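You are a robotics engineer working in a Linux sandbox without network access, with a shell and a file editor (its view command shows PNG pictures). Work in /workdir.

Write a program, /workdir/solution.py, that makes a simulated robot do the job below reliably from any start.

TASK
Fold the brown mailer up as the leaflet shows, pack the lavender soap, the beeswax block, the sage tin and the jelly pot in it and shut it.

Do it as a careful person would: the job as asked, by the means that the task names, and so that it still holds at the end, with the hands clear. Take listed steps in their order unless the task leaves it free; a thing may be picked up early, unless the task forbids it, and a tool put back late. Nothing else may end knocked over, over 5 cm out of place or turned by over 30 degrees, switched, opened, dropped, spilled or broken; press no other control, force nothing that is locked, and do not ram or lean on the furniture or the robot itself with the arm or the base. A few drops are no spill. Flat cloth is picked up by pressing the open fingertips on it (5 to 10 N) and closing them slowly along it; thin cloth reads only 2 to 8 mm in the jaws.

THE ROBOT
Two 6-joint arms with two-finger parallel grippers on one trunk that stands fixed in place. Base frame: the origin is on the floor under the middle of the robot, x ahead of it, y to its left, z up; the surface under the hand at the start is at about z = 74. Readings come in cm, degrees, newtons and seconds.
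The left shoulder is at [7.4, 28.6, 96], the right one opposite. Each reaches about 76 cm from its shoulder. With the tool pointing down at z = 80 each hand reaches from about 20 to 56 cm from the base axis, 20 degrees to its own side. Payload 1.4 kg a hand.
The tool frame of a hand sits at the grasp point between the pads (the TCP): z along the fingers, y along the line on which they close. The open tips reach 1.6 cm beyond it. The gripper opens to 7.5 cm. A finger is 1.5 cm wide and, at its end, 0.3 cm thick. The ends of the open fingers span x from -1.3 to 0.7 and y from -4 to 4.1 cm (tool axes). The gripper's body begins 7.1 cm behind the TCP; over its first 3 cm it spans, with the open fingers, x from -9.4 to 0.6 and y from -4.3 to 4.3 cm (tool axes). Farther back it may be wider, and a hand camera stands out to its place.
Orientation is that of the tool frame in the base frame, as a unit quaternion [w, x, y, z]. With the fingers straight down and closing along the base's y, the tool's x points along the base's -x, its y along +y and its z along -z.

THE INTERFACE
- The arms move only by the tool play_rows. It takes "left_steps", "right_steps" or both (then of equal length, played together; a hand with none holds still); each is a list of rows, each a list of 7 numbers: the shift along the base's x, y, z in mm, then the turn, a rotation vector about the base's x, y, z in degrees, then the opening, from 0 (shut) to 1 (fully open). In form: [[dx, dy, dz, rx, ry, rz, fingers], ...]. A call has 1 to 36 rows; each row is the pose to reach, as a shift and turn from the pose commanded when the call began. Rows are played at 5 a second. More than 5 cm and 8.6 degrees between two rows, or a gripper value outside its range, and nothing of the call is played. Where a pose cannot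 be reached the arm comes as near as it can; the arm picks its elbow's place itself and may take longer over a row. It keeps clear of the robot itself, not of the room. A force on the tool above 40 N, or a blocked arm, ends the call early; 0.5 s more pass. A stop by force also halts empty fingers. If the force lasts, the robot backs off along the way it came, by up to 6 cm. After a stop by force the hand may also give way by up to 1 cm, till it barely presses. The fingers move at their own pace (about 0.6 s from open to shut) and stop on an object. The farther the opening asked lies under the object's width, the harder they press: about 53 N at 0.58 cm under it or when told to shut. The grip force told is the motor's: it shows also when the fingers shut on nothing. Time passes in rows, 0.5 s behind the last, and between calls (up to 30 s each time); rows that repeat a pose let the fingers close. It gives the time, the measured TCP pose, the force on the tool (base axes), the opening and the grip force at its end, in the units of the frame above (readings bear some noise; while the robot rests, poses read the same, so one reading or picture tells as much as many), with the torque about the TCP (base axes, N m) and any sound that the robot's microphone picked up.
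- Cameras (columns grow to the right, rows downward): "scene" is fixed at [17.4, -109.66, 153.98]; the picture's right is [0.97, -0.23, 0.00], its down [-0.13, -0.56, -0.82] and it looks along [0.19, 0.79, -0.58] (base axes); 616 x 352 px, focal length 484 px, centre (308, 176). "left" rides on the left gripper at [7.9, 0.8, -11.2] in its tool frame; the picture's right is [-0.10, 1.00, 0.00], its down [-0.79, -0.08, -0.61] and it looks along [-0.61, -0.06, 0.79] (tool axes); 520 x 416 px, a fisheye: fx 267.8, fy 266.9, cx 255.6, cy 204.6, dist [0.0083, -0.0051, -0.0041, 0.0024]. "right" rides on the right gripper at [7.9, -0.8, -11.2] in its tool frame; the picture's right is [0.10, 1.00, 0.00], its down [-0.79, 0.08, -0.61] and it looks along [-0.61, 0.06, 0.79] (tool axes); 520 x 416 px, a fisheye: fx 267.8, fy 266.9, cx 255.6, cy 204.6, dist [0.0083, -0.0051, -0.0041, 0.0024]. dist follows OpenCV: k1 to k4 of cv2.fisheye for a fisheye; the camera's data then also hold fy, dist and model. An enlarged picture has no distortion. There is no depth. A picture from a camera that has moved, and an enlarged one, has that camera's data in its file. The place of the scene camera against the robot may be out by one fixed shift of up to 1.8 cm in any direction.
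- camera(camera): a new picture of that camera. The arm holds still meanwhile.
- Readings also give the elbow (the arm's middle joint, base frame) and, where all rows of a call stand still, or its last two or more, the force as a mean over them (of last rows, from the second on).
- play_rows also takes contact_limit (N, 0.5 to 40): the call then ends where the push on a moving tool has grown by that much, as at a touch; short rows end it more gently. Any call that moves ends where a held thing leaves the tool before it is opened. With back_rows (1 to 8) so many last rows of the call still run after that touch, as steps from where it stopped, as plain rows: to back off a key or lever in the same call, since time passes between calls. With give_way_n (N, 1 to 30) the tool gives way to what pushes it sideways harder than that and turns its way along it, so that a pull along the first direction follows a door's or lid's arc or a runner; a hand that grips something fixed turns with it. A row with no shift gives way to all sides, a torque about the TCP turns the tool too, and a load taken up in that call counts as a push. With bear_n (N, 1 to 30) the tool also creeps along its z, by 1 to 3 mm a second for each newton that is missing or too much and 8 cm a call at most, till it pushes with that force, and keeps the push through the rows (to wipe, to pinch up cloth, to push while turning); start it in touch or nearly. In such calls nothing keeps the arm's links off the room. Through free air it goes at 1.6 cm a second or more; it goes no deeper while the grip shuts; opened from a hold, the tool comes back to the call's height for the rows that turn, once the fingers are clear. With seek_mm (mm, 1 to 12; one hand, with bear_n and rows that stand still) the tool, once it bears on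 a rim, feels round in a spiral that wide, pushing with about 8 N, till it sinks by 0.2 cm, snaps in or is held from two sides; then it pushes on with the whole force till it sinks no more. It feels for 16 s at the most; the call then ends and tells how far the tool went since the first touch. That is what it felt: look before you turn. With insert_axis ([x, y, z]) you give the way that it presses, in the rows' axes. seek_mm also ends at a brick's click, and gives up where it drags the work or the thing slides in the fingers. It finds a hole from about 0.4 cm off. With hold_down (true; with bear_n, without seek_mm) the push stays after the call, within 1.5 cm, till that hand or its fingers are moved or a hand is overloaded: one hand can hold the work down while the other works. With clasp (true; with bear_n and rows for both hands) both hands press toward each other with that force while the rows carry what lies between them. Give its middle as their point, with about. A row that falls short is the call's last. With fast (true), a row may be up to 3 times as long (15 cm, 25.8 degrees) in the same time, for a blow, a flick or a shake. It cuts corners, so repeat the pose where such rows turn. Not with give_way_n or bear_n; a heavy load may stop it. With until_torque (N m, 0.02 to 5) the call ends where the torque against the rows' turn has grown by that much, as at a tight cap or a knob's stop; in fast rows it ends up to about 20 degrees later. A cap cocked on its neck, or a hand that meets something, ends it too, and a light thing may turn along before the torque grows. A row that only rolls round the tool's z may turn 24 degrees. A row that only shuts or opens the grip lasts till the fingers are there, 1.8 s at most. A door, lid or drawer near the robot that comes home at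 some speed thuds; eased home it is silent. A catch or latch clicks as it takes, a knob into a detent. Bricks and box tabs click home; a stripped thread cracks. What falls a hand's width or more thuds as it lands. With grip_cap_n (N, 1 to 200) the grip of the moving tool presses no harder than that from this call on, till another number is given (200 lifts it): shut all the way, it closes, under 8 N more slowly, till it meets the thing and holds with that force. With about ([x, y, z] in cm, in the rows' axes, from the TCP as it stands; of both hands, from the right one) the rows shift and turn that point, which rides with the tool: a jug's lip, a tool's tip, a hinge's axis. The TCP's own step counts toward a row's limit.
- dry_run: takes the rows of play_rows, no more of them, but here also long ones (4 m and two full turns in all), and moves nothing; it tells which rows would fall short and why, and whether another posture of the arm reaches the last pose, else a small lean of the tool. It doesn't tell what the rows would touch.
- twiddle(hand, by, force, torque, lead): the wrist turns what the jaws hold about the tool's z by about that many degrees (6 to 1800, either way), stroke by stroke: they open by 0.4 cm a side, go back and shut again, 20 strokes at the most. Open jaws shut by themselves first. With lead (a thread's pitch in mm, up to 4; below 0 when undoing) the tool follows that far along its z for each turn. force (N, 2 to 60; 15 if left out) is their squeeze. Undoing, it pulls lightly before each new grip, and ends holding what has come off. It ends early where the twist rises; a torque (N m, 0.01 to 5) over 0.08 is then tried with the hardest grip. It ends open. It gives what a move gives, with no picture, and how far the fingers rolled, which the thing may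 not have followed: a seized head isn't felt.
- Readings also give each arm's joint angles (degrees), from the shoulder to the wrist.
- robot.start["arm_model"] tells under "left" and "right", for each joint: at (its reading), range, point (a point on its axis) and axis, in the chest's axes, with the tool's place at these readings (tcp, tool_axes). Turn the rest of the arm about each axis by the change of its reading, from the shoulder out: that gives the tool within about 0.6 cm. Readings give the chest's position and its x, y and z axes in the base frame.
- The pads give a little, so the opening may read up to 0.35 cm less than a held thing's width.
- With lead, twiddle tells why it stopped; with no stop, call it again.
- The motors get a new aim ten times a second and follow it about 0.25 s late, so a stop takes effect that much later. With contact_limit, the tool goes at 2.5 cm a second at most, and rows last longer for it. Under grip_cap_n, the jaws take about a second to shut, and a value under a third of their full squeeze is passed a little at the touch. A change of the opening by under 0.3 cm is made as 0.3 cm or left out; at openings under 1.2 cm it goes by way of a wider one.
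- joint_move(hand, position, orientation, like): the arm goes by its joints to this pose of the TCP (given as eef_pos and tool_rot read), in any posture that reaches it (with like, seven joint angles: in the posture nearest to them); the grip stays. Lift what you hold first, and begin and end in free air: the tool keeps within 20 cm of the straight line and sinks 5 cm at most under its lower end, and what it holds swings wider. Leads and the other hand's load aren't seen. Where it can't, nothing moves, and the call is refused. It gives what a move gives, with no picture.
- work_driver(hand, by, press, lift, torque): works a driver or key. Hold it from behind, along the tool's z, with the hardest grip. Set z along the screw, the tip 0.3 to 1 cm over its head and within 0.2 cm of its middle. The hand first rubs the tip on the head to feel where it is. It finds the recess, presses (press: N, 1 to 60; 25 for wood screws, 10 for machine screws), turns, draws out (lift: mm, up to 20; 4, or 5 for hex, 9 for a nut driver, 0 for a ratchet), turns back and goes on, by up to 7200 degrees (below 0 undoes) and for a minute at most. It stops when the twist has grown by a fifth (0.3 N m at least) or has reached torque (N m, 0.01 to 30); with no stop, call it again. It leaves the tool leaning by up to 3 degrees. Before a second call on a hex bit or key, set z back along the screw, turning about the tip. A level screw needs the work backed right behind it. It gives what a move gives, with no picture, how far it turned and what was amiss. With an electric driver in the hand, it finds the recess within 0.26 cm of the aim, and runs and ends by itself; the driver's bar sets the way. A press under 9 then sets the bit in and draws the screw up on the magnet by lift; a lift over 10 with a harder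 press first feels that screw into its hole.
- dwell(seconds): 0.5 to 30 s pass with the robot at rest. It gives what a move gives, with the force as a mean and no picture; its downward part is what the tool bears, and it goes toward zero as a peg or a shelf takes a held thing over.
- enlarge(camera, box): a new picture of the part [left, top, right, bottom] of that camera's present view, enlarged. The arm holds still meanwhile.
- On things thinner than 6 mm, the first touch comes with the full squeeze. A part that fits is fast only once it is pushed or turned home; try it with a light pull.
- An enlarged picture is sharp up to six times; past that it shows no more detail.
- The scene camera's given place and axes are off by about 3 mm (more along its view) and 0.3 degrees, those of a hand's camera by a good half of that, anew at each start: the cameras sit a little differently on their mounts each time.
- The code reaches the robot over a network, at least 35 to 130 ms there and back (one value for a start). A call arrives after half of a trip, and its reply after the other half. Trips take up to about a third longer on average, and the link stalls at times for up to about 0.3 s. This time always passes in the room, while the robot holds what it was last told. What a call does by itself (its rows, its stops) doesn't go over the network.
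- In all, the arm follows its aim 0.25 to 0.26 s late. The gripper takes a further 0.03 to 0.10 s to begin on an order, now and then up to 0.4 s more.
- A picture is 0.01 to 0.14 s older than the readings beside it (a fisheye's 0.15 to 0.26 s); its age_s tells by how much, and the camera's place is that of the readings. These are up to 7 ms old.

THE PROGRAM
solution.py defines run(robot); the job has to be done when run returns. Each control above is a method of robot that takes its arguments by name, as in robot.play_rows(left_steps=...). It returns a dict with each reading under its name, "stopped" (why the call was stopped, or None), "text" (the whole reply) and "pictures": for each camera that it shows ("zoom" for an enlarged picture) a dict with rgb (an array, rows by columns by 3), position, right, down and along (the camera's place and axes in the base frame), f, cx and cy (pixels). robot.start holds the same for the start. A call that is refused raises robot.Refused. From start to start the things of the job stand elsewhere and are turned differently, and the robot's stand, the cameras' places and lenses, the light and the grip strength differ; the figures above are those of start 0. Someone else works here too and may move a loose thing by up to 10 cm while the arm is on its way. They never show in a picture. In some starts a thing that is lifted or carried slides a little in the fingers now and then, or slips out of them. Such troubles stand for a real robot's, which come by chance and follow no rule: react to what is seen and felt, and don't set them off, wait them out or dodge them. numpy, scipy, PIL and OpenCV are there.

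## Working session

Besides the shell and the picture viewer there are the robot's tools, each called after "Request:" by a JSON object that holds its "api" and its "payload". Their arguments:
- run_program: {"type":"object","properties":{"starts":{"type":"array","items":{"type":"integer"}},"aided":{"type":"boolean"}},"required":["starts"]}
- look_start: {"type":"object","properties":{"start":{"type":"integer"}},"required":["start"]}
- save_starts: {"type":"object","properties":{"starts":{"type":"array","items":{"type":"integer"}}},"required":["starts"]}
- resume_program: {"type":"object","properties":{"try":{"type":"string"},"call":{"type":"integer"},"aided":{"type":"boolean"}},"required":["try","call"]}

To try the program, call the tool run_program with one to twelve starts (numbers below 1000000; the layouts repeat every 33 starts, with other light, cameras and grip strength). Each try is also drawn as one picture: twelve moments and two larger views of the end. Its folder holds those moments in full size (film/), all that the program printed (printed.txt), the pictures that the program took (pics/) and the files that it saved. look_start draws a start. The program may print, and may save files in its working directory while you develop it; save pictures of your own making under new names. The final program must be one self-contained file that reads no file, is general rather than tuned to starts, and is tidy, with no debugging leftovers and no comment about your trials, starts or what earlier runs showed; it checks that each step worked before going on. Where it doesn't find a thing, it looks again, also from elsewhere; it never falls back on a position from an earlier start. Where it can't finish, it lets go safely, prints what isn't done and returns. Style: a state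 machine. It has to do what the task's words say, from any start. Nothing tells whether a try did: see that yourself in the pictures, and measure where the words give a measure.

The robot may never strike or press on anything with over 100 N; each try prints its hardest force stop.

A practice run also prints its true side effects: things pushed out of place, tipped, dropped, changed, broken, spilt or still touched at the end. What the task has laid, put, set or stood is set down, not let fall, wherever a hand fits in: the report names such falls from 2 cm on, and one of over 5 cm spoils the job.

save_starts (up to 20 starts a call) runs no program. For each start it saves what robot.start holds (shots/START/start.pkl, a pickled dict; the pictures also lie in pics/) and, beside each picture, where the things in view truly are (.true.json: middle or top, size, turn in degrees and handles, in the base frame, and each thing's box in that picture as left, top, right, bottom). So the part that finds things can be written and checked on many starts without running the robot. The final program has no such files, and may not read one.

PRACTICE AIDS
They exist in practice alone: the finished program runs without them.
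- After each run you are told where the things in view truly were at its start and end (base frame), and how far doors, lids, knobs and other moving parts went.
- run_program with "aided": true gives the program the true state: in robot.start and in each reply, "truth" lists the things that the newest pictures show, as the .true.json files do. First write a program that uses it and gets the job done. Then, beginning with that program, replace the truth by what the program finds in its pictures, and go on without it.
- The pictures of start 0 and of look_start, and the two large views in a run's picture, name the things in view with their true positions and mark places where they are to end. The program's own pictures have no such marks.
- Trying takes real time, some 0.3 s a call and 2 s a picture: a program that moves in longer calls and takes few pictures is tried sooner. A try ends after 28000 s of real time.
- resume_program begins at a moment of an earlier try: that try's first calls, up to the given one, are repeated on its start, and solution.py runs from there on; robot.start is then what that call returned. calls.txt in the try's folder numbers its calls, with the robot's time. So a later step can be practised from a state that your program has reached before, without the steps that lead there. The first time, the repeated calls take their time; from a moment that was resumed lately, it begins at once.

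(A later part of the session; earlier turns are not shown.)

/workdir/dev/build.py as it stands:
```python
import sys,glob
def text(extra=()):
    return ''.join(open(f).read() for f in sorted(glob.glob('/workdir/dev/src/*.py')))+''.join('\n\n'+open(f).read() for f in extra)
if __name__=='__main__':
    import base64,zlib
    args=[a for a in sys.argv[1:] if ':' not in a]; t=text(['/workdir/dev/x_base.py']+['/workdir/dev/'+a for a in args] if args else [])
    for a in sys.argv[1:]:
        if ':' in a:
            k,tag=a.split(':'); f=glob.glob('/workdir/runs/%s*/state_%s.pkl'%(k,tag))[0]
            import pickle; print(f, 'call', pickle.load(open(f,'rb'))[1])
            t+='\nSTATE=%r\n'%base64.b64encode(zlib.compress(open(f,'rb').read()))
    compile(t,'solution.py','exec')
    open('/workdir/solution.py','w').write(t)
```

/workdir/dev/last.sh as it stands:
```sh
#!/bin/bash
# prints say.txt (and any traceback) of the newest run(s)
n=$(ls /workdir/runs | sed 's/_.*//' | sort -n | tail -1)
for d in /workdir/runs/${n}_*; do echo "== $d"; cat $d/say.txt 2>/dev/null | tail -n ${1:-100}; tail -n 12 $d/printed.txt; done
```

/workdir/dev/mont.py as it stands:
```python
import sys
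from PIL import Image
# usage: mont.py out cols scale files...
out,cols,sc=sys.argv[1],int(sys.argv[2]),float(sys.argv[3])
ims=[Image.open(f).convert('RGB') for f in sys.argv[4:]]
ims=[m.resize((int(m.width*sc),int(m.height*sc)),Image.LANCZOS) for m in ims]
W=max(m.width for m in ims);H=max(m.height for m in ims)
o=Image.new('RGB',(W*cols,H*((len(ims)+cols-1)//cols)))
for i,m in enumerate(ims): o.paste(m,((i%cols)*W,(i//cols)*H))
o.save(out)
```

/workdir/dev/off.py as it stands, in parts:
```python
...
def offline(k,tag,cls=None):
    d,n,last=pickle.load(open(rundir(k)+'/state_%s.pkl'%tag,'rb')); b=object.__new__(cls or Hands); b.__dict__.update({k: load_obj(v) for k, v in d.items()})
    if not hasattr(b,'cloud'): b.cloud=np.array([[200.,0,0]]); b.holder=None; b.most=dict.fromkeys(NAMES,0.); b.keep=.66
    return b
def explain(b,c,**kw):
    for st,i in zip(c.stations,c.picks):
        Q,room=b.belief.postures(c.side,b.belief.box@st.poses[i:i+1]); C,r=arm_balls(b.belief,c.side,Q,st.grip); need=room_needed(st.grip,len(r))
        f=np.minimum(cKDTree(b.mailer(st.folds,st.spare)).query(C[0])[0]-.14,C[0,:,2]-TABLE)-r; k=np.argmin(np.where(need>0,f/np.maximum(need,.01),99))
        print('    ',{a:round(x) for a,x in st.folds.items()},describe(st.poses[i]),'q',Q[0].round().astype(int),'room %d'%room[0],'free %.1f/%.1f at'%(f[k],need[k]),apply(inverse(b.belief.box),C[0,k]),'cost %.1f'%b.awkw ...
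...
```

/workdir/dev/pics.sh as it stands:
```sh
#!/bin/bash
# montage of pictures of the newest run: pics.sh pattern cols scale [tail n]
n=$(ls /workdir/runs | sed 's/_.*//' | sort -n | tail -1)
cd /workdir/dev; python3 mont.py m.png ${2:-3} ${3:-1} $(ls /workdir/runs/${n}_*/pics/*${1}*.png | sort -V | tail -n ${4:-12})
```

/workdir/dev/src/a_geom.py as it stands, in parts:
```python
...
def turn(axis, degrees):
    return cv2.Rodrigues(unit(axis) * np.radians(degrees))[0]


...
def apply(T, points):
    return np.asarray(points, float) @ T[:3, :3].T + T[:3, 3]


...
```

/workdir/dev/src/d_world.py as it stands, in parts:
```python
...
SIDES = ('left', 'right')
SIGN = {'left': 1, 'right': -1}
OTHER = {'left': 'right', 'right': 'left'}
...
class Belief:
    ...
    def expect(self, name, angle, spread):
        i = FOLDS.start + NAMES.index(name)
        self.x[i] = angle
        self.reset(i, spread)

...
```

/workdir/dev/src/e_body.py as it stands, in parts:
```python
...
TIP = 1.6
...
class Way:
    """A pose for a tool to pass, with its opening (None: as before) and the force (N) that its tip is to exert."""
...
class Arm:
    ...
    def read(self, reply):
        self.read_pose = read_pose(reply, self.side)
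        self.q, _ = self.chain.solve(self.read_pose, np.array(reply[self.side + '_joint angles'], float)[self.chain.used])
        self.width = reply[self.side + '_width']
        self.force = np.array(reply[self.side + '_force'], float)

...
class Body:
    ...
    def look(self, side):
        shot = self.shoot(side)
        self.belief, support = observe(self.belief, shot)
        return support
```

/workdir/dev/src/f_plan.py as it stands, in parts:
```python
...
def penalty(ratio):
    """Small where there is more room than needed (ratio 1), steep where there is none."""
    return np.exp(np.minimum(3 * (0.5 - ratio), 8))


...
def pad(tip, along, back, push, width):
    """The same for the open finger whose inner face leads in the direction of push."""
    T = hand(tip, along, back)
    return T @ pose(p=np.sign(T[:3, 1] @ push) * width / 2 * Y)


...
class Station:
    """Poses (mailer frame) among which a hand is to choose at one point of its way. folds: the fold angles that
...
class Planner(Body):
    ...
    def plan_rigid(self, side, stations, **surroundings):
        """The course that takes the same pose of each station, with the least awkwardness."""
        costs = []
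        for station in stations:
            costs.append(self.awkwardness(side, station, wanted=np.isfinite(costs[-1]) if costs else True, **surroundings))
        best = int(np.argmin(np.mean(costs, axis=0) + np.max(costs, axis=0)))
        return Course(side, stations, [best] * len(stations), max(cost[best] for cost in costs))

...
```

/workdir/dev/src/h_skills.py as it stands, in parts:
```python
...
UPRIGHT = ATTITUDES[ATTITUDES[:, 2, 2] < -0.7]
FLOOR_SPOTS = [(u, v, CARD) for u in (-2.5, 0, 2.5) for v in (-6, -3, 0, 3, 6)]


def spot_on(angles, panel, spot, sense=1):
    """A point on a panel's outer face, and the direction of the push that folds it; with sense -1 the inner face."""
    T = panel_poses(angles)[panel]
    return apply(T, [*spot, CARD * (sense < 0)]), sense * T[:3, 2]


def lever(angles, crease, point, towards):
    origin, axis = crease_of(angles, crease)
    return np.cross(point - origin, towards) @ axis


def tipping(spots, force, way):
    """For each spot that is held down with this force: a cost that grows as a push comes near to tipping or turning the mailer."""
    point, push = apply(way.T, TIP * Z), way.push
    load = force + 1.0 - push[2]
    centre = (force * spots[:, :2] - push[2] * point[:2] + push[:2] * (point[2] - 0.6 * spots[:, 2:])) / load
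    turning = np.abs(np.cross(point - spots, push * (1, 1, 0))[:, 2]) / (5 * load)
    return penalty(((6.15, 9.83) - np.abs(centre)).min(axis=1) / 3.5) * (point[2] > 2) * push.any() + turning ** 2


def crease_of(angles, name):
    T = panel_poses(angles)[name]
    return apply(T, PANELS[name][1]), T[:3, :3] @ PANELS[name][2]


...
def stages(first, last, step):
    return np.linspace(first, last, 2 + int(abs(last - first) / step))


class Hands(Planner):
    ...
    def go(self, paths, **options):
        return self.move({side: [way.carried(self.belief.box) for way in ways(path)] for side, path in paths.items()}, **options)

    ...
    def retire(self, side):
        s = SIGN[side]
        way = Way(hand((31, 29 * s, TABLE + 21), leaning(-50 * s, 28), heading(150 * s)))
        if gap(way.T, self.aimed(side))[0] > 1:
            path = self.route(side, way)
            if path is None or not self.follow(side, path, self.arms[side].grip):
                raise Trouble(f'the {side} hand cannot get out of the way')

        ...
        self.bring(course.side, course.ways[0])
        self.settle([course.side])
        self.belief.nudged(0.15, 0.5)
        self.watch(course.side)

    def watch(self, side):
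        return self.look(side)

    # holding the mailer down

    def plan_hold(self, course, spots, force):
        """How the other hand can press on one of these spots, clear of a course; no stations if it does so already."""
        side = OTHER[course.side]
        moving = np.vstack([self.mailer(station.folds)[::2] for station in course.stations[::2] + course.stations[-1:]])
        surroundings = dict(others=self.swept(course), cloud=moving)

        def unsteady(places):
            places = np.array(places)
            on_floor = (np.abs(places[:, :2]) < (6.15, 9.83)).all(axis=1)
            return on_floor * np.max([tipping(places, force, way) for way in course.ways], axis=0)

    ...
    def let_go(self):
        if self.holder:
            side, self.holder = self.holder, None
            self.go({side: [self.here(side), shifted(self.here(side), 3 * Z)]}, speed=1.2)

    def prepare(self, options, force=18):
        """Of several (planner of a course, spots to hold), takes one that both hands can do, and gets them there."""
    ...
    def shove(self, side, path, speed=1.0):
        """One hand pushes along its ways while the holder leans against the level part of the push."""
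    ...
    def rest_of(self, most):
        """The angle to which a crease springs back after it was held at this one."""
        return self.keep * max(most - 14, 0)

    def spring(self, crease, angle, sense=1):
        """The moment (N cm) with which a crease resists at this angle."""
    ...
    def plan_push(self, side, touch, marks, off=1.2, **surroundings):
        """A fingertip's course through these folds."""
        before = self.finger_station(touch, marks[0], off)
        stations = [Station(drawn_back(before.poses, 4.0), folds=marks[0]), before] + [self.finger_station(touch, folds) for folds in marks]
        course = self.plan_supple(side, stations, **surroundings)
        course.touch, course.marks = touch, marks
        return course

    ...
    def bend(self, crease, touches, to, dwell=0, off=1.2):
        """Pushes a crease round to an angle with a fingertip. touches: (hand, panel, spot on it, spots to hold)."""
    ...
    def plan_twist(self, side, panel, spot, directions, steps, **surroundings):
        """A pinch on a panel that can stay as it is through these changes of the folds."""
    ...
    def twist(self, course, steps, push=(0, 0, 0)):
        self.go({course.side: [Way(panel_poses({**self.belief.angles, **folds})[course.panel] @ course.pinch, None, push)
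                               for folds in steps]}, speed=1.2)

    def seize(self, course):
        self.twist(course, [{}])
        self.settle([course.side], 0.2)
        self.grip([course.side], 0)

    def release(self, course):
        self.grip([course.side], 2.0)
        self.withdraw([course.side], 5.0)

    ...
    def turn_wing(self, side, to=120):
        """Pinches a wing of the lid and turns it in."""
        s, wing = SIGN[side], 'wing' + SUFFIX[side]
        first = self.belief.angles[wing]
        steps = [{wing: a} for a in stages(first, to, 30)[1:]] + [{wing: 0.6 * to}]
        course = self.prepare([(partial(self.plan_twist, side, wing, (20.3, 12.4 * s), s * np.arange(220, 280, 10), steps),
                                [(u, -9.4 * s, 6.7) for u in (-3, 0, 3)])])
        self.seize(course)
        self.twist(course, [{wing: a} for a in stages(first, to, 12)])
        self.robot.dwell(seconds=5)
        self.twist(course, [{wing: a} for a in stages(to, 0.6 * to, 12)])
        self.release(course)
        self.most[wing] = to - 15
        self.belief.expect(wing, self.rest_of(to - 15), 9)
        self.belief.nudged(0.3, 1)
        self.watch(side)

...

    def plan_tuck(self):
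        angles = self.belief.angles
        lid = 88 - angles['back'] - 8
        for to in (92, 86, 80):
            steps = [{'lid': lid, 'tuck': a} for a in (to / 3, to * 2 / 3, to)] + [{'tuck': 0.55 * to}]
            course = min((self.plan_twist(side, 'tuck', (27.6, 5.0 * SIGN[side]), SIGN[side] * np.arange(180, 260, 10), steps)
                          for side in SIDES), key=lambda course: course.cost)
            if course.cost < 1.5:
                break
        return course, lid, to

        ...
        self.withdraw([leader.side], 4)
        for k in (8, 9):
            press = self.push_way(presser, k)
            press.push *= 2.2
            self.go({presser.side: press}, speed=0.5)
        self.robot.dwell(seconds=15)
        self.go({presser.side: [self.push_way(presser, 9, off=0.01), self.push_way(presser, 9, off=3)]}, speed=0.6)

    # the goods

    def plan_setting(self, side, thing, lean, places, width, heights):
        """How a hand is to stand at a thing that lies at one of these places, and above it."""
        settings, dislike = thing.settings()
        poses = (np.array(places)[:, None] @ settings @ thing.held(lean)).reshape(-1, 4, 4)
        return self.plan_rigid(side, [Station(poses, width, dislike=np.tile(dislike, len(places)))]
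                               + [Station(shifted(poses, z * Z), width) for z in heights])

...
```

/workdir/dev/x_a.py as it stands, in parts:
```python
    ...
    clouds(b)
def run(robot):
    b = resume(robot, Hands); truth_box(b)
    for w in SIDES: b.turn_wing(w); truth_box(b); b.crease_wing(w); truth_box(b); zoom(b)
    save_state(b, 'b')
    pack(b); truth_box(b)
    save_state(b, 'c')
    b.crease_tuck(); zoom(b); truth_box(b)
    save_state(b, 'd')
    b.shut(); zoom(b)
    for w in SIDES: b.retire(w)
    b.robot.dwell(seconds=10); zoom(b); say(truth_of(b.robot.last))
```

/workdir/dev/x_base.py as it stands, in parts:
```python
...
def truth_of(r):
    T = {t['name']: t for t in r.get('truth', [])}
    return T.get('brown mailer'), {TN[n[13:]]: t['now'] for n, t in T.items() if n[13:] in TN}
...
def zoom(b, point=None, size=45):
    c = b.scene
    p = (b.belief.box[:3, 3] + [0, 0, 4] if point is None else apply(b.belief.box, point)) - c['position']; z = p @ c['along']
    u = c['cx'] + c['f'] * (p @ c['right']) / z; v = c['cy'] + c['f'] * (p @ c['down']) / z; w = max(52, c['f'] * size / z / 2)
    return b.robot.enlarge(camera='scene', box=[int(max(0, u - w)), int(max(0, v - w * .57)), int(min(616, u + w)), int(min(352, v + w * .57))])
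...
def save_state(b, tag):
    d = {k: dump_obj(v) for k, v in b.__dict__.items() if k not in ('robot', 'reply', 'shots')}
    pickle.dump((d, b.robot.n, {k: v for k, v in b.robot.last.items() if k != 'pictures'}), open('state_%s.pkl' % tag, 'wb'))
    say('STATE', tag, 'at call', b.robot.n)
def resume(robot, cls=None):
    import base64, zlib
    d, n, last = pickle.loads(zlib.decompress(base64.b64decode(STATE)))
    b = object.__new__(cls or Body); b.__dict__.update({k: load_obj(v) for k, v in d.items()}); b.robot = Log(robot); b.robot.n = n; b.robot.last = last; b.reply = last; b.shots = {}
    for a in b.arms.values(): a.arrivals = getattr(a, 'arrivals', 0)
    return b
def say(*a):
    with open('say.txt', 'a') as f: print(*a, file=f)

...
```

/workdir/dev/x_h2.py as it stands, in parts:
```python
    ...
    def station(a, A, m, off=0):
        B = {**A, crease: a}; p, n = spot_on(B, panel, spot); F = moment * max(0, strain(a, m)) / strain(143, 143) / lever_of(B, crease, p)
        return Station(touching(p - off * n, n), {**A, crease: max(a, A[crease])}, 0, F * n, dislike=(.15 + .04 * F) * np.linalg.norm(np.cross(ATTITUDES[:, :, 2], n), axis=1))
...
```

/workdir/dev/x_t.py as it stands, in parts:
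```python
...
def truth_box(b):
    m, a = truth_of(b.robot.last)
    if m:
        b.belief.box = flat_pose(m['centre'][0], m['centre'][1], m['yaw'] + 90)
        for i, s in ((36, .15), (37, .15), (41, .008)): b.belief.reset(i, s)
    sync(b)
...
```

```bash
cd /workdir/dev; ./last.sh 200 | grep -v -E '^#[0-9]+ (hold|let_go|take_up|set_down|grip<take|grip<set|withdraw)' | cut -c1-190
```

```text
== /workdir/runs/065_start15
   plan plan_twist<turn_wing<r l 0.1 0s (-9 -59 c82) (59 -28 c161) [ 6.7 14.9 15.7]
   plan plan_hold<turn_wing<ru r 0.4 2s (16 26 c141) (16 26 c141) [-3.  -9.4  6.9]
   route right False 4s
   #471 look r 0.57 [44.3  0.1] 5.8 
   #478 look l 0.66 [44.4 -0.2] 6.0 
#479 twist<seize<turn_wing l[6.8 10.8 13.9] lag[-0.1 0.2 -0.4] F[1 1 2] w3.0 | 
#483 grip<seize<turn_wing l[6.3 11.1 13.] lag[0.4 -0.2 0.5] F[-1 0 1] w0.2 | 
#484 twist<turn_wing<run l[4.2 7.1 12.9] lag[0.3 0.5 0.6] F[-2 2 0] w0.2 | wingL 118
#486 twist<turn_wing<run l[4. 9.5 13.1] lag[0.3 -0.1 0.4] F[1 -1 0] w0.2 | wingL 72
#487 grip<release<turn_wing l[4.2 9.3 13.4] lag[0.1 0.2 0.1] F[1 -2 -1] w2.0 | wingL 68
   #489 look l 0.64 [44.2 -0.1] 6.4 wingL 60~9(68)
   plan plan_push<bend<crease_ l 0.2 1s (50 -67 c168) (50 -67 c168) [ 1.6 15.1 14. ]
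   plan plan_hold<bend<crease_ r 0.6 3s (17 10 c178) (17 10 c178) [-2.5  0.   0.5]
   #492 look r 0.73 [44.3  0. ] 6.1 
   #497 look l 0.67 [44.3 -0. ] 6.3 
#498 bend<crease_wing<run l[3. 11.8 12.3] lag[0.2 0. 0.2] F[-3 1 2] w0.0 | backearR 90
#499 bend<crease_wing l[6.6 5.5 13.5] lag[-0.7 -0.1 -0.6] F[-3 1 1] w0.0 | wingL 162 lid -9 back 86
#501 bend<crease_wing l[2.7 10. 12.7] lag[-0.4 0.2 -0.] F[1 -2 -2] w0.0 | wingL 98 back 89
   #503 look l 0.64 [44.3 -0.1] 6.3 wingL 98~4(98)
   plan plan_twist<turn_wing<r r 0.1 0s (2 59 c-91) (58 28 c-162) [  6.1 -14.9  15.7]
   plan plan_hold<turn_wing<ru l 0.3 1s (10 -17 c-159) (10 -17 c-159) [-3.   9.4  6.8]
#506 TRAVEL right True lid -2
   #510 look l 0.6 [44.2 -0.1] 5.9 
   #517 look r 0.69 [44.2  0.1] 5.4 
#518 twist<seize<turn_wing r[6.4 -11. 13.5] lag[-0. 0. 0.1] F[4 -1 0] w3.0 | 
#519 grip<seize<turn_wing r[6.5 -11. 13.3] lag[-0.1 -0. 0.3] F[4 0 0] w0.2 | 
#520 twist<turn_wing<run r[4.5 -7.4 13.3] lag[-0.1 -0.1 0.3] F[-1 -2 0] w0.2 | wingR 119
#522 twist<turn_wing<run r[4.3 -9.6 13.3] lag[-0.2 0.1 0.2] F[2 0 0] w0.2 | wingR 73
#523 grip<release<turn_wing r[4.3 -9.4 13.4] lag[-0.1 -0.1 0.1] F[2 1 -1] w2.0 | wingR 69
   #525 look r 0.63 [44.2  0.1] 5.1 wingR 60~9(69)
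   plan plan_push<bend<crease_ r 0.2 1s (58 65 c170) (58 65 c170) [  0.9 -14.8  14. ]
   plan plan_hold<bend<crease_ l 1.7 2s (21 -36 c167) (21 -36 c167) [-2.5 -3.   0.7]
   plan plan_push<bend<crease_ l 1.9 1s (59 19 c58) (49 14 c51) [ -0.2 -12.6  14.6]
   plan plan_hold<bend<crease_ r 2982.6 3s (10 0 c-139) (10 0 c-139) [-2.5 -6.   0.4]
   #528 look l 0.57 [44.1  0. ] 6.0 
   #533 look r 0.64 [44.1  0.1] 5.6 
#534 bend<crease_wing<run r[3. -11.8 12.6] lag[0.2 -0. 0.] F[-2 0 1] w0.0 | backearL 90
#535 bend<crease_wing r[6.5 -5.5 13.4] lag[-0.6 0.2 -0.5] F[-5 -2 1] w0.0 | wingR 163 lid -9 back 87
#537 bend<crease_wing r[2.6 -10.3 12.6] lag[-0.3 -0. 0.1] F[2 2 -2] w0.0 | wingR 99 back 89 lid -2
   #539 look r 0.62 [44.1  0.2] 5.3 wingR 96~3(99)
STATE b at call 540
jelly pot 1.0902434537400085 right 45
#556 TRAVEL right True POT [1.4 4.4 8.3] t15
   #560 look r 0.69 [44.   0.2] 5.8 
sage tin 1.1755678444731432 left 25
#577 TRAVEL right True LEAFLET [37.7  2.6 13.3] t0
#578 TRAVEL left True TIN [-1.   4.9  9.7] t13
   #579 look l 0.53 [44.1  0.2] 5.8 
lavender soap 0.9998247685070252 right 35
#598 TRAVEL right True SOAP [-0.3 -4.8  8.7] t19
   #602 look r 0.49 [44.1  0.1] 5.8 
beeswax block 0.3285753472615551 left 25
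#623 TRAVEL left True BLOCK [-0.2  0.2  8.5] t11
   #625 look l 0.48 [44.1  0.1] 5.8 
STATE c at call 633
   plan plan_twist<<genexpr><p l 0.6 0s (-2 -30 c91) (48 -41 c66) [ 6.8  6.4 24.1]
   plan plan_twist<<genexpr><p r 1.0 0s (-2 40 c88) (48 51 c122) [ 6.8 -6.9 23.8]
   #638 look l 0.65 [44.1  0.1] 5.8 
#639 twist<seize<crease_tuc l[7.4 4.4 21.1] lag[-0.3 -0.3 -0.7] F[0 0 2] w3.0 | 
#643 grip<seize<crease_tuck l[7.5 4.2 20.7] lag[-0.4 -0.2 -0.3] F[-2 1 0] w0.2 | tuck 2 lid -4
#644 twist<crease_tuck<run l[7. 4.5 18.3] lag[-0.3 -0.4 0.4] F[0 0 5] w0.2 | BOX 44.1 0.2 6 t8 tuck 90 lid -1 SOAP [ 0.6 -5.4  2.3] t8 BLOCK [0.2 0.1 2.1] t8 TIN [-3.2  4.9  4.2] t119 POT [2
#646 twist<crease_tuck<run l[5.8 3.9 19.9] lag[-0.4 0.3 -0.3] F[0 -1 -1] w0.2 | BOX 45.6 -0.5 5 t0 tuck 46 lid 2 SOAP [ 1.6 -6.2  1.5] t0 BLOCK [ 1.4 -0.8  1.3] t0 TIN [-2.2  4.1  2.9] t127 
#647 grip<release<crease_tu l[5.5 4. 19.6] lag[-0.1 0.2 -0.] F[0 0 -2] w2.0 | 
STATE d at call 649
   plan plan_push<plan_shut<<g l 0.2 1s (29 0 c-157) (70 0 c-133) [ 2.6  2.  25.6]
   plan plan_push<plan_shut<<g r 0.3 3s (-3 39 c165) (-3 39 c165) [ 3.9 -7.1 13.8]
   plan plan_push<plan_shut<<g r 0.2 1s (29 0 c-157) (70 0 c-133) [ 2.6 -2.  25.6]
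   plan plan_push<plan_shut<<g l 0.3 3s (-5 -29 c161) (-5 -29 c161) [ 4.1  6.5 14.2]
   #655 look r 0.74 [45.6 -0.5] 5.0 
#656 shut<run<<module> r[4.8 -1.8 22.5] lag[0. -0.1 -0.3] F[0 0 1] w0.0 | 
#657 shut<run<<module> r[-6.4 -2.4 12.9] lag[-0.3 0.4 0.3] F[2 2 1] w0.0 | tuck 66 lid 49
   #662 look l 0.8 [45.6 -0.8] 4.6 lid 50~1(49) tuck 64~1(66)
#663 shut<run<<module> l[3.5 4.4 10.9] lag[-0.2 -0. -0.9] F[0 0 2] w0.0 | back 91
#664 shut<run<<module> r[-6.7 -2.5 11.1] lag[0.4 0.5 0.9] F[0 2 2] w0.0 l[2.3 4.6 9.6] lag[-0. -0.2 -0.] F[4 -1 1] w0.0 | tuck 70 lid 56
#665 shut<run<<module> r[-5.4 -3.1 10.5] lag[0.2 1.1 1.2] F[0 1 0] w0.0 l[2.6 4.6 9.5] lag[-0.3 -0.1 -0.] F[5 0 2] w0.0 | BOX 46.6 -0.6 10 t0 tuck 76 SOAP [ 1.7 -5.4  1.5] t0 BLOCK [0.9 0.1 
#666 shut<run<<module> r[-3.9 -3.3 10.7] lag[-0.4 1.3 0.6] F[-1 0 1] w0.0 l[1.7 4.9 8.6] lag[0.5 -0.4 0.8] F[6 0 3] w0.0 | BOX 47.0 -0.1 17 t0 tuck 57 lid 68 SOAP [ 2.7 -5.   1.5] t0 BLOCK [
#667 shut<run<<module> r[-2.1 -2.6 11.6] lag[-1.3 0.6 -0.9] F[1 0 2] w0.0 l[-0.7 5.3 8.] lag[2.7 -0.8 1.2] F[3 -2 4] w0.0 | BOX 45.3 0.2 24 t0 lid 74 tuck 53 SOAP [ 1.9 -4.4  1.5] t0 BLOCK [
#668 shut<run<<module> r[-2.1 -2.3 11.1] lag[-1.8 0.3 -1.7] F[1 0 3] w0.0 l[-0.6 5.3 7.9] lag[2.3 -0.8 0.9] F[6 0 7] w0.0 | 
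#669 shut<run<<module> r[-2.4 -2.1 10.3] lag[-1.9 0.1 -2.] F[0 -1 1] w0.0 l[-0.5 5.2 7.8] lag[2.1 -0.8 0.5] F[5 -1 8] w0.0 | 
#670 shut<run<<module> r[-2.7 -2.1 9.7] lag[-2. 0.1 -2.2] F[0 0 2] w0.0 l[-0.5 5.2 7.8] lag[1.9 -0.7 0.2] F[3 1 9] w0.0 | 
#671 shut<run<<module> r[-5.5 -1.4 9.7] lag[-2.3 -0.6 -3.4] F[6 -1 5] w0.0 | BOX 43.8 -0.3 17 t0 SOAP [-0.4 -4.9  1.5] t0 BLOCK [-1.7  0.5  1.3] t0 TIN [-6.2  4.5  2.9] t128 POT [-0.3  6.2  
#673 shut<run<<module> l[-1.6 5.2 7.1] lag[2.9 -0.7 0.1] F[2 -2 16] w0.0 | 
#674 shut<run<<module> l[-1.5 5.2 7.] lag[2.8 -0.7 -0.6] F[-2 -1 18] w0.0 | 
#676 shut<run<<module> l[1.3 4.4 9.2] lag[0.2 0.1 0.4] F[0 -1 -1] w0.0 | wingR 103
#679 TRAVEL right True BOX 40.8 -2.2 3 t0 wingR 99 SOAP [-4.8 -6.3  1.5] t0 BLOCK [-4.9 -1.2  1.3] t0 TIN [-8.3  4.   2.7] t137 POT [-2.   4.1  2.2] t0
({'name': 'brown mailer', 'centre': [40.8, -2.2, 74.1], 'size': [19.6, 12.3, 0.3], 'yaw': -87.0, 'tilt': 0, 'foot_top_z': [74.0, 74.3]}, {'wingR': 98.6, 'topR': 85.9, 'frontearR': 89.5, 'out
```

View /workdir/runs/065_start15/film.png

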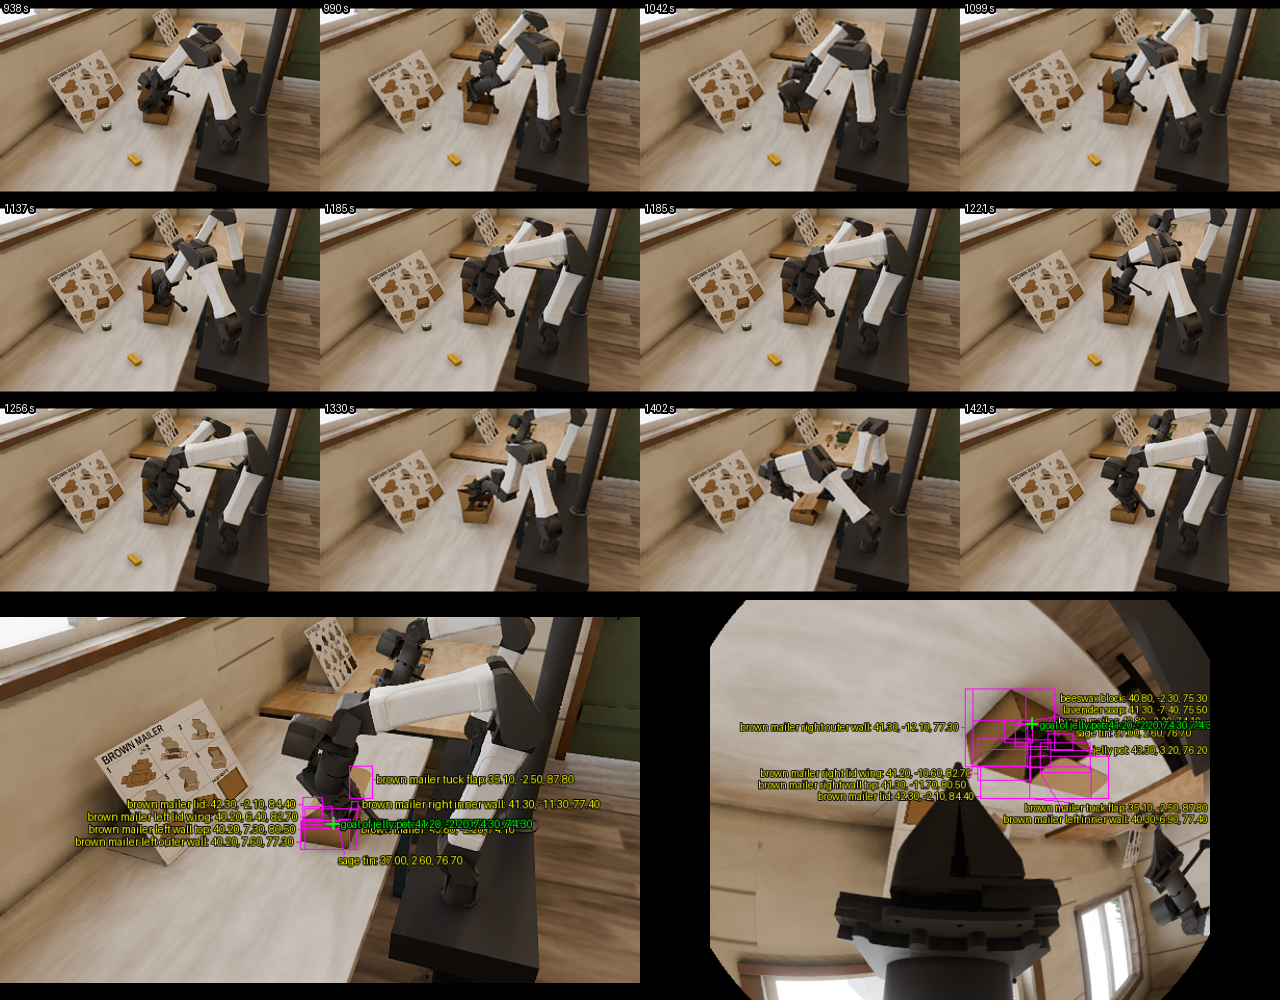

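```bash
cd /workdir/dev; ./last.sh 200 | sed -n '/STATE b/,/STATE c/p' | cut -c1-170; ./pics.sh left 3 0.8 6; ls ../runs/065_start15/pics | tail -30
```

```text
STATE b at call 540
#541 let_go<pack<run l[-3.1 -3.1 3.] lag[-0.3 0.1 0.1] F[0 0 -2] w0.0 | 
jelly pot 1.0902434537400085 right 45
#547 take_up<pack<run r[18.3 -24.1 1.6] lag[0.1 -0.1 -0.2] F[-1 0 1] w6.9 | 
#551 grip<take_up<pack r[18.4 -24.2 1.6] lag[-0.1 0. -0.1] F[-4 1 1] w4.2 | POT [ 17.8 -24.2   2. ] t0
#552 take_up<pack<run r[17.7 -24.1 2.7] lag[0.7 -0. 1.7] F[0 0 -1] w4.2 | POT [ 17.  -24.1   2.9] t2
#556 TRAVEL right True POT [1.4 4.4 8.3] t15
   #560 look r 0.69 [44.   0.2] 5.8 
#561 set_down<pack<run r[2.9 4.6 3.1] lag[0.3 0.1 0.2] F[0 0 1] w4.1 | POT [1.8 4.8 2.8] t16
#563 set_down<pack<run r[3.5 5. 3.1] lag[-0.3 -0.3 -0.9] F[-1 -2 4] w4.1 | POT [2.5 5.2 2.7] t18
#564 grip<set_down<pack r[3.3 4.9 2.6] lag[-0.1 -0.2 -0.4] F[-1 -1 1] w5.0 | POT [2.4 5.3 2.2] t0
#565 set_down<pack<run r[3.5 4.9 9.4] lag[-0.3 -0.2 0.2] F[0 0 -2] w5.0 | 
sage tin 1.1755678444731432 left 25
#572 take_up<pack<run l[23.3 18.3 1.3] lag[-0.1 0. -0.6] F[0 0 0] w7.5 | 
#575 grip<take_up<pack l[23.2 18.4 0.7] lag[-0.1 -0.1 0.1] F[1 0 2] w4.8 | TIN [23.  19.3  1.2] t0
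#576 take_up<pack<run l[22.6 18.5 2.2] lag[0.5 -0.2 1.5] F[0 0 -1] w4.7 | TIN [22.3 19.4  2.5] t2
#577 TRAVEL right True LEAFLET [37.7  2.6 13.3] t0
#578 TRAVEL left True TIN [-1.   4.9  9.7] t13
   #579 look l 0.53 [44.1  0.2] 5.8 
#580 set_down<pack<run l[-0.7 3.7 4.2] lag[-0.8 1.2 -1.7] F[-2 0 6] w4.7 | TIN [0.1 3.7 5.4] t11
#584 set_down<pack<run l[-0.8 3.7 4.] lag[-0.9 1.2 -2.6] F[-3 0 11] w4.7 | TIN [0.1 3.7 5.3] t14
#585 grip<set_down<pack l[-1.6 4.9 1.2] lag[0. 0. 0.1] F[0 0 1] w5.6 | wingL 93 TIN [-3.8  4.5  2.9] t126
#586 set_down<pack<run l[-1.6 5.1 8.3] lag[0. -0.2 0.4] F[0 0 -1] w5.6 | wingL 90
lavender soap 0.9998247685070252 right 35
#593 take_up<pack<run r[9.1 -25.5 1.8] lag[-0.1 0. -0.5] F[0 0 2] w6.9 | 
#595 grip<take_up<pack r[9. -25.5 1.2] lag[-0. -0. 0.1] F[-1 0 1] w4.4 | 
#596 take_up<pack<run r[8.5 -25.6 3.4] lag[0.5 0. 0.9] F[0 0 -2] w4.4 | SOAP [  8.1 -25.    3.2] t2
#598 TRAVEL right True SOAP [-0.3 -4.8  8.7] t19
   #602 look r 0.49 [44.1  0.1] 5.8 
#603 set_down<pack<run r[0.6 -4.9 2.8] lag[0.2 -0.2 -0.] F[0 1 -1] w4.4 | SOAP [ 0.1 -4.9  2.7] t19
#607 set_down<pack<run r[0.6 -5.3 2.6] lag[0.2 0.2 -1.] F[-2 -2 5] w4.4 | SOAP [ 0.1 -5.3  2.6] t20
#608 grip<set_down<pack r[1.2 -4.9 2.3] lag[-0.4 -0.2 -0.7] F[0 0 1] w5.1 | SOAP [ 0.3 -5.4  1.5] t0
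#609 set_down<pack<run r[1. -5.1 8.7] lag[-0.2 0.1 0.3] F[0 0 -3] w5.1 | 
beeswax block 0.3285753472615551 left 25
#616 take_up<pack<run l[2.8 36.5 1.] lag[-0.2 0.1 -0.2] F[0 0 1] w5.6 | 
#620 grip<take_up<pack l[2.9 36.7 1.] lag[-0.3 -0. -0.2] F[-1 0 0] w3.1 | 
#621 take_up<pack<run l[3. 36.7 3.7] lag[-0.4 -0. 0.1] F[-1 0 -3] w3.1 | BLOCK [ 2.5 37.   3.6] t0
#623 TRAVEL left True BLOCK [-0.2  0.2  8.5] t11
   #625 look l 0.48 [44.1  0.1] 5.8 
#626 set_down<pack<run l[0.6 -0. 2.8] lag[-0. -0.2 -0.2] F[0 0 1] w3.1 | BLOCK [-0.3  0.2  2.6] t11
#630 set_down<pack<run l[0.8 -0.3 2.1] lag[-0.2 0.1 -0.8] F[-2 0 3] w3.1 | BLOCK [-0.1 -0.1  1.9] t11
#631 grip<set_down<pack l[0.9 -0.4 1.9] lag[-0.3 0.2 -0.6] F[0 0 1] w3.9 | BLOCK [-0.  -0.1  1.3] t0
#632 set_down<pack<run l[0.9 -0.1 8.5] lag[-0.3 -0.1 0.2] F[0 0 -1] w3.9 | 
STATE c at call 633
643_scene.json
643_scene.png
655_left.json
655_left.png
663_left.json
663_left.png
664_scene.json
664_scene.png
678_right.json
678_right.png
686_right.json
686_right.png
687_scene.json
687_scene.png
701_left.json
701_left.png
709_left.json
709_left.png
714_left.json
714_left.png
726_zoom.json
726_zoom.png
732_right.json
732_right.png
739_left.json
739_left.png
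755_zoom.json
755_zoom.png
759_zoom.json
759_zoom.png
```

```bash
cd /workdir
cd dev; python3 - <<'EOF'
p='src/h_skills.py'; s=open(p).read()
old=s[s.index("    def plan_tuck"):s.index("    # the goods")]
new='''    def plan_tuck(self, side, to):
        lid = 80 - self.belief.angles['back']
        steps = [{'lid': lid, 'tuck': a} for a in (to / 3, to * 2 / 3, to)] + [{'tuck': 0.55 * to}]
        course = self.plan_twist(side, 'tuck', (27.6, 5.0 * SIGN[side]), SIGN[side] * np.arange(180, 260, 10), steps)
        course.lid, course.to = lid, to
        return course

    def crease_tuck(self):
        """Pinches the tuck flap and turns it towards the tray."""
        course = self.prepare([(partial(self.plan_tuck, side, to), rim_spots(OTHER[side])) for to in (90, 80) for side in self.free_first()])
        first, lid, to = self.belief.angles, course.lid, course.to
        self.seize(course)
        self.twist(course, [{'lid': first['lid'] + min(2 * s, 1) * (lid - first['lid']), 'tuck': first['tuck'] + s * (to - first['tuck'])}
                            for s in np.linspace(0, 1, 8)])
        self.robot.dwell(seconds=15)
        self.twist(course, [{'lid': lid, 'tuck': 0.8 * to}, {'tuck': 0.55 * to}])
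        self.release(course)
        self.most['tuck'] = to - 2
        self.belief.expect('tuck', self.rest_of(to - 2), 6)
        self.belief.expect('lid', first['lid'], 3)

    def crease_lid(self):
        """Leads the lid most of the way down by its tuck flap, which stays outside."""
        self.bend('lid', [(side, 'tuck', (27.3, 2.0 * SIGN[side]), rim_spots(OTHER[side])) for side in self.free_first()], 76, dwell=20)

    def straddling(self, side, lid, tuck, squeezed, off=0.0):
        """Open fingers across the ridge between lid and tuck flap; the one on the flap folds it, the other lies on the lid if squeezed."""
        folds = {'lid': lid, 'tuck': tuck}
        angles = {**self.belief.angles, **folds}
        (low, inwards), (high, downwards) = spot_on(angles, 'tuck', (27.5, 0)), spot_on(angles, 'lid', (21.0, 0))
        push = inwards * self.spring('tuck', tuck) / lever(angles, 'tuck', low, inwards)
        point, helping = (high, downwards) if squeezed else (low, np.cross(Y, inwards))
        push = push + helping * (self.spring('lid', lid) - lever(angles, 'lid', low, push)) / lever(angles, 'lid', point, helping)
        lean = max(angles['back'] + lid + tuck / 2 - 180, 5)
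        width = ((low - high) @ downwards + (0 if squeezed else 1.0)) / (turn(Y, -lean)[:, 0] @ -downwards)
        poses = [pad(low - off * inwards + v * SIGN[side] * Y, turn(Y, -lean) @ turn(X, tilt * SIGN[side]) @ -Z, back * Y, X, width)
                 for v, tilt, back in STRADDLES]
        return Station(poses, width, push * (not off), folds, ('lid', 'tuck'))

    def lid_pressing(self, side, lid, lean, width, force):
        folds = {'lid': lid, 'tuck': 180 - lid}
        high, downwards = spot_on({**self.belief.angles, **folds}, 'lid', (21.0, 0))
        poses = [pad(high + v * SIGN[side] * Y, turn(Y, -lean) @ turn(X, tilt * SIGN[side]) @ -Z, back * Y, -X, width) for v, tilt, back in STRADDLES]
        return Station(poses, width, force * downwards, folds, ('lid', 'tuck'))

    def plan_shut(self, side):
        lid, tuck = self.belief.angles['lid'], self.belief.angles['tuck']
        folding = [self.straddling(side, np.interp(a, (tuck, 85), (lid, 50)), a, a > 100) for a in stages(tuck, 116, 12)]
        lowering = [self.straddling(side, a, 116, True) for a in (57, 64, 70)]
        pressing = [self.lid_pressing(side, *mark) for mark in ((72, 22, 4.2, 5), (75, 8, 5.5, 5), (83, 0, 6, 6), (92, 0, 6, 9))]
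        before = [self.straddling(side, lid, tuck, False, off) for off in (4.0, 1.0)]
        return self.plan_rigid(side, before + folding + lowering + pressing + [self.lid_pressing(side, 72, 0, 6, 0)])

    def shut(self):
        course = self.prepare([(partial(self.plan_shut, side), rim_spots(OTHER[side])) for side in self.free_first()])
        side, path = course.side, [station.way(course.picks[0]) for station in self.plan_shut(course.side).stations]
        self.go({side: path[1]}, speed=1.2)
        for way in path[2:-1]:
            self.shove(side, [way], speed=0.6)
        self.robot.dwell(seconds=25)
        self.shove(side, [Way(path[-2].T), path[-1]], speed=0.6)

'''
s=s.replace(old,new)
s=s.replace('''def spot_on(angles''','''STRADDLES = [(v, tilt, back) for v in (0, 2, 4) for tilt in (0, -10, 10) for back in (1, -1)]


def rim_spots(side):
    return [(u, 9.5 * SIGN[side], 6.7) for u in (-3, 0, 3)]


def spot_on(angles''',1).replace("for v in (-6, -3, 0, 3, 6)]\n\n\nSTRADDLES","for v in (-6, -3, 0, 3, 6)]\nSTRADDLES")
s=s.replace("[(u, -9.4 * s, 6.7) for u in (-3, 0, 3)])])","rim_spots(OTHER[side]))])")
s=s.replace('''    # holding the mailer down
''','''    # holding the mailer down

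    def free_first(self):
        return sorted(SIDES, key=lambda side: side == self.holder)
''')
open(p,'w').write(s)
EOF
cat > t.py <<'EOF'
from off import *
b=offline(65,'b'); b.holder=None
for side in SIDES:
    c=b.plan_tuck(side,90); h=b.plan_hold(c,rim_spots(OTHER[side]),18)
b.belief.expect('tuck',48,2); b.most['tuck']=88
for side in SIDES:
    c=b.plan_push(side,('tuck',(27.3,2*SIGN[side]),1),[{'lid':a} for a in stages(0,76,24)]); h=b.plan_hold(c,rim_spots(OTHER[side]),18)
b.belief.expect('lid',42,2); b.most['lid']=76
for side in SIDES:
    c=b.plan_shut(side); h=b.plan_hold(c,rim_spots(OTHER[side]),18)
explain(b,c)
for w in c.ways: print(apply(w.T,TIP*Z),'%.1f'%w.grip,w.push)
EOF
python3 t.py
```

```text
   plan plan_twist<plan_tuck<< l 0.2 0s (0 -30 c90) (49 -41 c66) [ 6.3  6.4 24.1]
   plan plan_hold<<module> r 0.2 1s (10 17 c140) (10 17 c140) [-3.  -9.5  6.8]
   plan plan_twist<plan_tuck<< r 0.5 0s (0 50 c-90) (49 61 c-47) [ 6.3 -7.2 23.5]
   plan plan_hold<<module> l 0.2 1s (10 -17 c-140) (10 -17 c-140) [-3.   9.5  6.8]
   plan plan_push<<module> l 0.2 1s (17 -10 c-138) (17 -10 c-138) [ 4.4  2.7 25.5]
   plan plan_hold<<module> r 1.2 0s (0 20 c121) (0 20 c121) [ 0.  -9.5  6.9]
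   plan plan_push<<module> r 0.2 1s (29 0 c157) (29 0 c157) [ 3.7 -2.  25.3]
   plan plan_hold<<module> l 1.3 0s (5 -29 c-161) (5 -29 c-161) [0.  9.5 6.9]
   plan plan_shut<<module> l 0.0 0s (5 -10 c89) (0 -10 c90) [-2.6  4.  19.8]
   plan plan_hold<<module> r 2.6 1s (5 29 c161) (5 29 c161) [ 3.  -9.5  6.9]
   plan plan_shut<<module> r 0.0 0s (5 10 c-89) (0 10 c-90) [-2.6 -4.  19.8]
   plan plan_hold<<module> l 2.5 1s (0 -20 c180) (0 -20 c180) [3.  9.5 6.8]
     {'lid': 42, 'tuck': 48} (5 10 c-89) q [ 40  32  69  67  84 -55] room 21 free 13.8/1.3 at [-0.2  2.8 28.6] cost 0.0
     {'lid': 42, 'tuck': 48} (5 10 c-89) q [ 40  32  75  60  84 -55] room 28 free 11.1/1.3 at [-0.2  2.8 25.6] cost 0.0
     {'lid': 42, 'tuck': 48} (5 10 c-89) q [ 40  32  77  58  84 -55] room 30 free 10.2/1.3 at [-0.2  2.8 24.6] cost 0.0
     {'lid': 44, 'tuck': 59} (5 10 c-89) q [ 40  32  79  55  84 -55] room 32 free 9.6/1.3 at [-0.3  2.8 23.5] cost 0.0
     {'lid': 47, 'tuck': 71} (5 10 c-89) q [ 40  33  81  53  84 -55] room 34 free 8.2/1.2 at [-2.2 -5.1 22.9] cost 0.0
     {'lid': 49, 'tuck': 82} (5 10 c-89) q [ 40  34  82  52  84 -55] room 36 free 7.5/1.2 at [-2.  -5.1 21.9] cost 0.0
     {'lid': 50, 'tuck': 93} (5 10 c-89) q [ 40  34  82  50  84 -55] room 37 free 7.1/1.2 at [-3.9 -5.1 21.1] cost 0.0
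     {'lid': 50, 'tuck': 105} (11 10 c-88) q [ 41  29  91  41  88 -54] room 47 free 7.0/1.2 at [-3.  -5.1 21.1] cost 0.0
     {'lid': 50, 'tuck': 116} (17 10 c-87) q [ 43  26  98  33  91 -54] room 55 free 6.8/1.2 at [-3.6 -5.1 20.8] cost 0.0
     {'lid': 57, 'tuck': 116} (24 10 c-85) q [ 45  23 109  20  96 -54] room 64 free 6.8/1.2 at [-5.3 -5.1 19.5] cost 0.0
     {'lid': 64, 'tuck': 116} (31 11 c-84) q [ 48  21 118   7 101 -53] room 56 free 6.8/1.2 at [-6.8 -5.1 18. ] cost 0.0
     {'lid': 70, 'tuck': 116} (37 12 c-83) q [ 50  21 125  -4 106 -54] room 50 free 7.1/1.3 at [-10.7   1.3  13.5] cost 0.0
     {'lid': 72, 'tuck': 108} (22 10 c-86) q [ 46  24 111  18  95 -53] room 63 free 7.1/1.2 at [-6.1 -5.1 17.4] cost 0.0
     {'lid': 75, 'tuck': 105} (7 10 c-88) q [ 42  30  97  36  86 -53] room 51 free 7.6/1.2 at [-4.8 -5.1 17.7] cost 0.0
     {'lid': 83, 'tuck': 97} (0 10 c-90) q [ 41  36  90  45  81 -54] room 42 free 8.6/1.3 at [-8.4  1.3 16. ] cost 0.0
     {'lid': 92, 'tuck': 88} (0 10 c-90) q [ 41  37  91  43  81 -54] room 45 free 7.3/1.3 at [-8.5  1.3 14.6] cost 0.0
     {'lid': 72, 'tuck': 108} (0 10 c-90) q [ 40  35  87  49  81 -54] room 39 free 7.8/1.2 at [-3.7 -5.1 18.4] cost 0.0
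[-2.6 -4.  19.8] 4.2 [-0.  0.  0.]
[-2.6 -4.  16.8] 4.2 [-0.  0.  0.]
[-2.6 -4.  15.8] 4.2 [-0.1  0.   0. ]
[-2.7 -4.  14.7] 4.8 [ 2.2  0.  -1.8]
[-2.5 -4.  13.7] 5.3 [ 4.3  0.  -3.1]
[-2.3 -4.  12.7] 5.8 [ 6.3  0.  -3.9]
[-1.9 -4.  12.2] 5.9 [ 7.3  0.  -4.2]
[-2.3 -4.  11.9] 4.0 [ 7.   0.  -4.3]
[-2.  -4.  11.8] 3.5 [ 6.1  0.  -4.4]
[-2.6 -4.  10.7] 3.5 [ 6.3  0.  -4.1]
[-3.1 -4.   9.6] 3.5 [ 6.4  0.  -3.9]
[-3.4 -4.   8.6] 3.5 [ 6.6  0.  -3.7]
[-3.8 -4.   8.5] 4.2 [-1.6  0.  -4.7]
[-4.7 -4.   8.5] 5.5 [-1.4  0.  -4.8]
[-5.2 -4.   7.7] 6.0 [-0.8  0.  -5.9]
[-5.3 -4.   6.4] 6.0 [ 0.2  0.  -9. ]
[-4.8 -4.   9.3] 6.0 [-0.  0. -0.]
```

```bash
cd /workdir/dev; python3 - <<'EOF'
p='src/h_skills.py'; s=open(p).read()
old=s[s.index("    return penalty(((6.15, 9.83) - np.abs(centre))"):s.index("def crease_of")]
new='''    margin = (FLOOR_HALF - np.abs(centre)) / np.clip(FLOOR_HALF - np.abs(spots[:, :2]), 0.1, 3.5)
    return penalty(margin.min(axis=1)) * (point[2] > 2) + turning ** 2


'''
s=s.replace(old,new)
s=s.replace("FLOOR_SPOTS = [","FLOOR_HALF = np.array([6.15, 9.83])\nFLOOR_SPOTS = [",1).replace("(np.abs(places[:, :2]) < (6.15, 9.83))","(np.abs(places[:, :2]) < FLOOR_HALF)")
open(p,'w').write(s)
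s=open('x_a.py').read()
s=s[:s.index("def run(robot)")]+'''def run(robot):
    b = resume(robot, Hands); truth_box(b)
    b.crease_tuck(); zoom(b); truth_box(b)
    b.crease_lid(); zoom(b); truth_box(b)
    save_state(b, 'd')
    b.shut(); zoom(b); b.let_go()
    for w in SIDES: b.retire(w)
    b.robot.dwell(seconds=20); zoom(b); say(truth_of(b.robot.last))
'''
open('x_a.py','w').write(s)
EOF
python3 t.py | grep plan; python3 build.py x_t.py x_a.py 065:b
```

```text
   plan plan_twist<plan_tuck<< l 0.2 0s (0 -30 c90) (49 -41 c66) [ 6.3  6.4 24.1]
   plan plan_hold<<module> r 0.4 1s (10 17 c140) (10 17 c140) [-3.  -9.5  6.8]
   plan plan_twist<plan_tuck<< r 0.5 0s (0 50 c-90) (49 61 c-47) [ 6.3 -7.2 23.5]
   plan plan_hold<<module> l 0.3 1s (0 -20 c-121) (0 -20 c-121) [0.  9.5 6.9]
   plan plan_push<<module> l 0.2 1s (17 -10 c-138) (17 -10 c-138) [ 4.4  2.7 25.5]
   plan plan_hold<<module> r 0.4 0s (0 20 c121) (0 20 c121) [ 0.  -9.5  6.9]
   plan plan_push<<module> r 0.2 1s (29 0 c157) (29 0 c157) [ 3.7 -2.  25.3]
   plan plan_hold<<module> l 0.5 0s (5 -29 c-161) (5 -29 c-161) [0.  9.5 6.9]
   plan plan_shut<<module> l 0.0 0s (5 -10 c89) (0 -10 c90) [-2.6  4.  19.8]
   plan plan_hold<<module> r 1.2 1s (5 29 c161) (5 29 c161) [-3.  -9.5  6.9]
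   plan plan_shut<<module> r 0.0 0s (5 10 c-89) (0 10 c-90) [-2.6 -4.  19.8]
   plan plan_hold<<module> l 1.2 1s (5 -29 c-161) (5 -29 c-161) [-3.   9.5  6.9]
/workdir/runs/065_start15/state_b.pkl call 540
```

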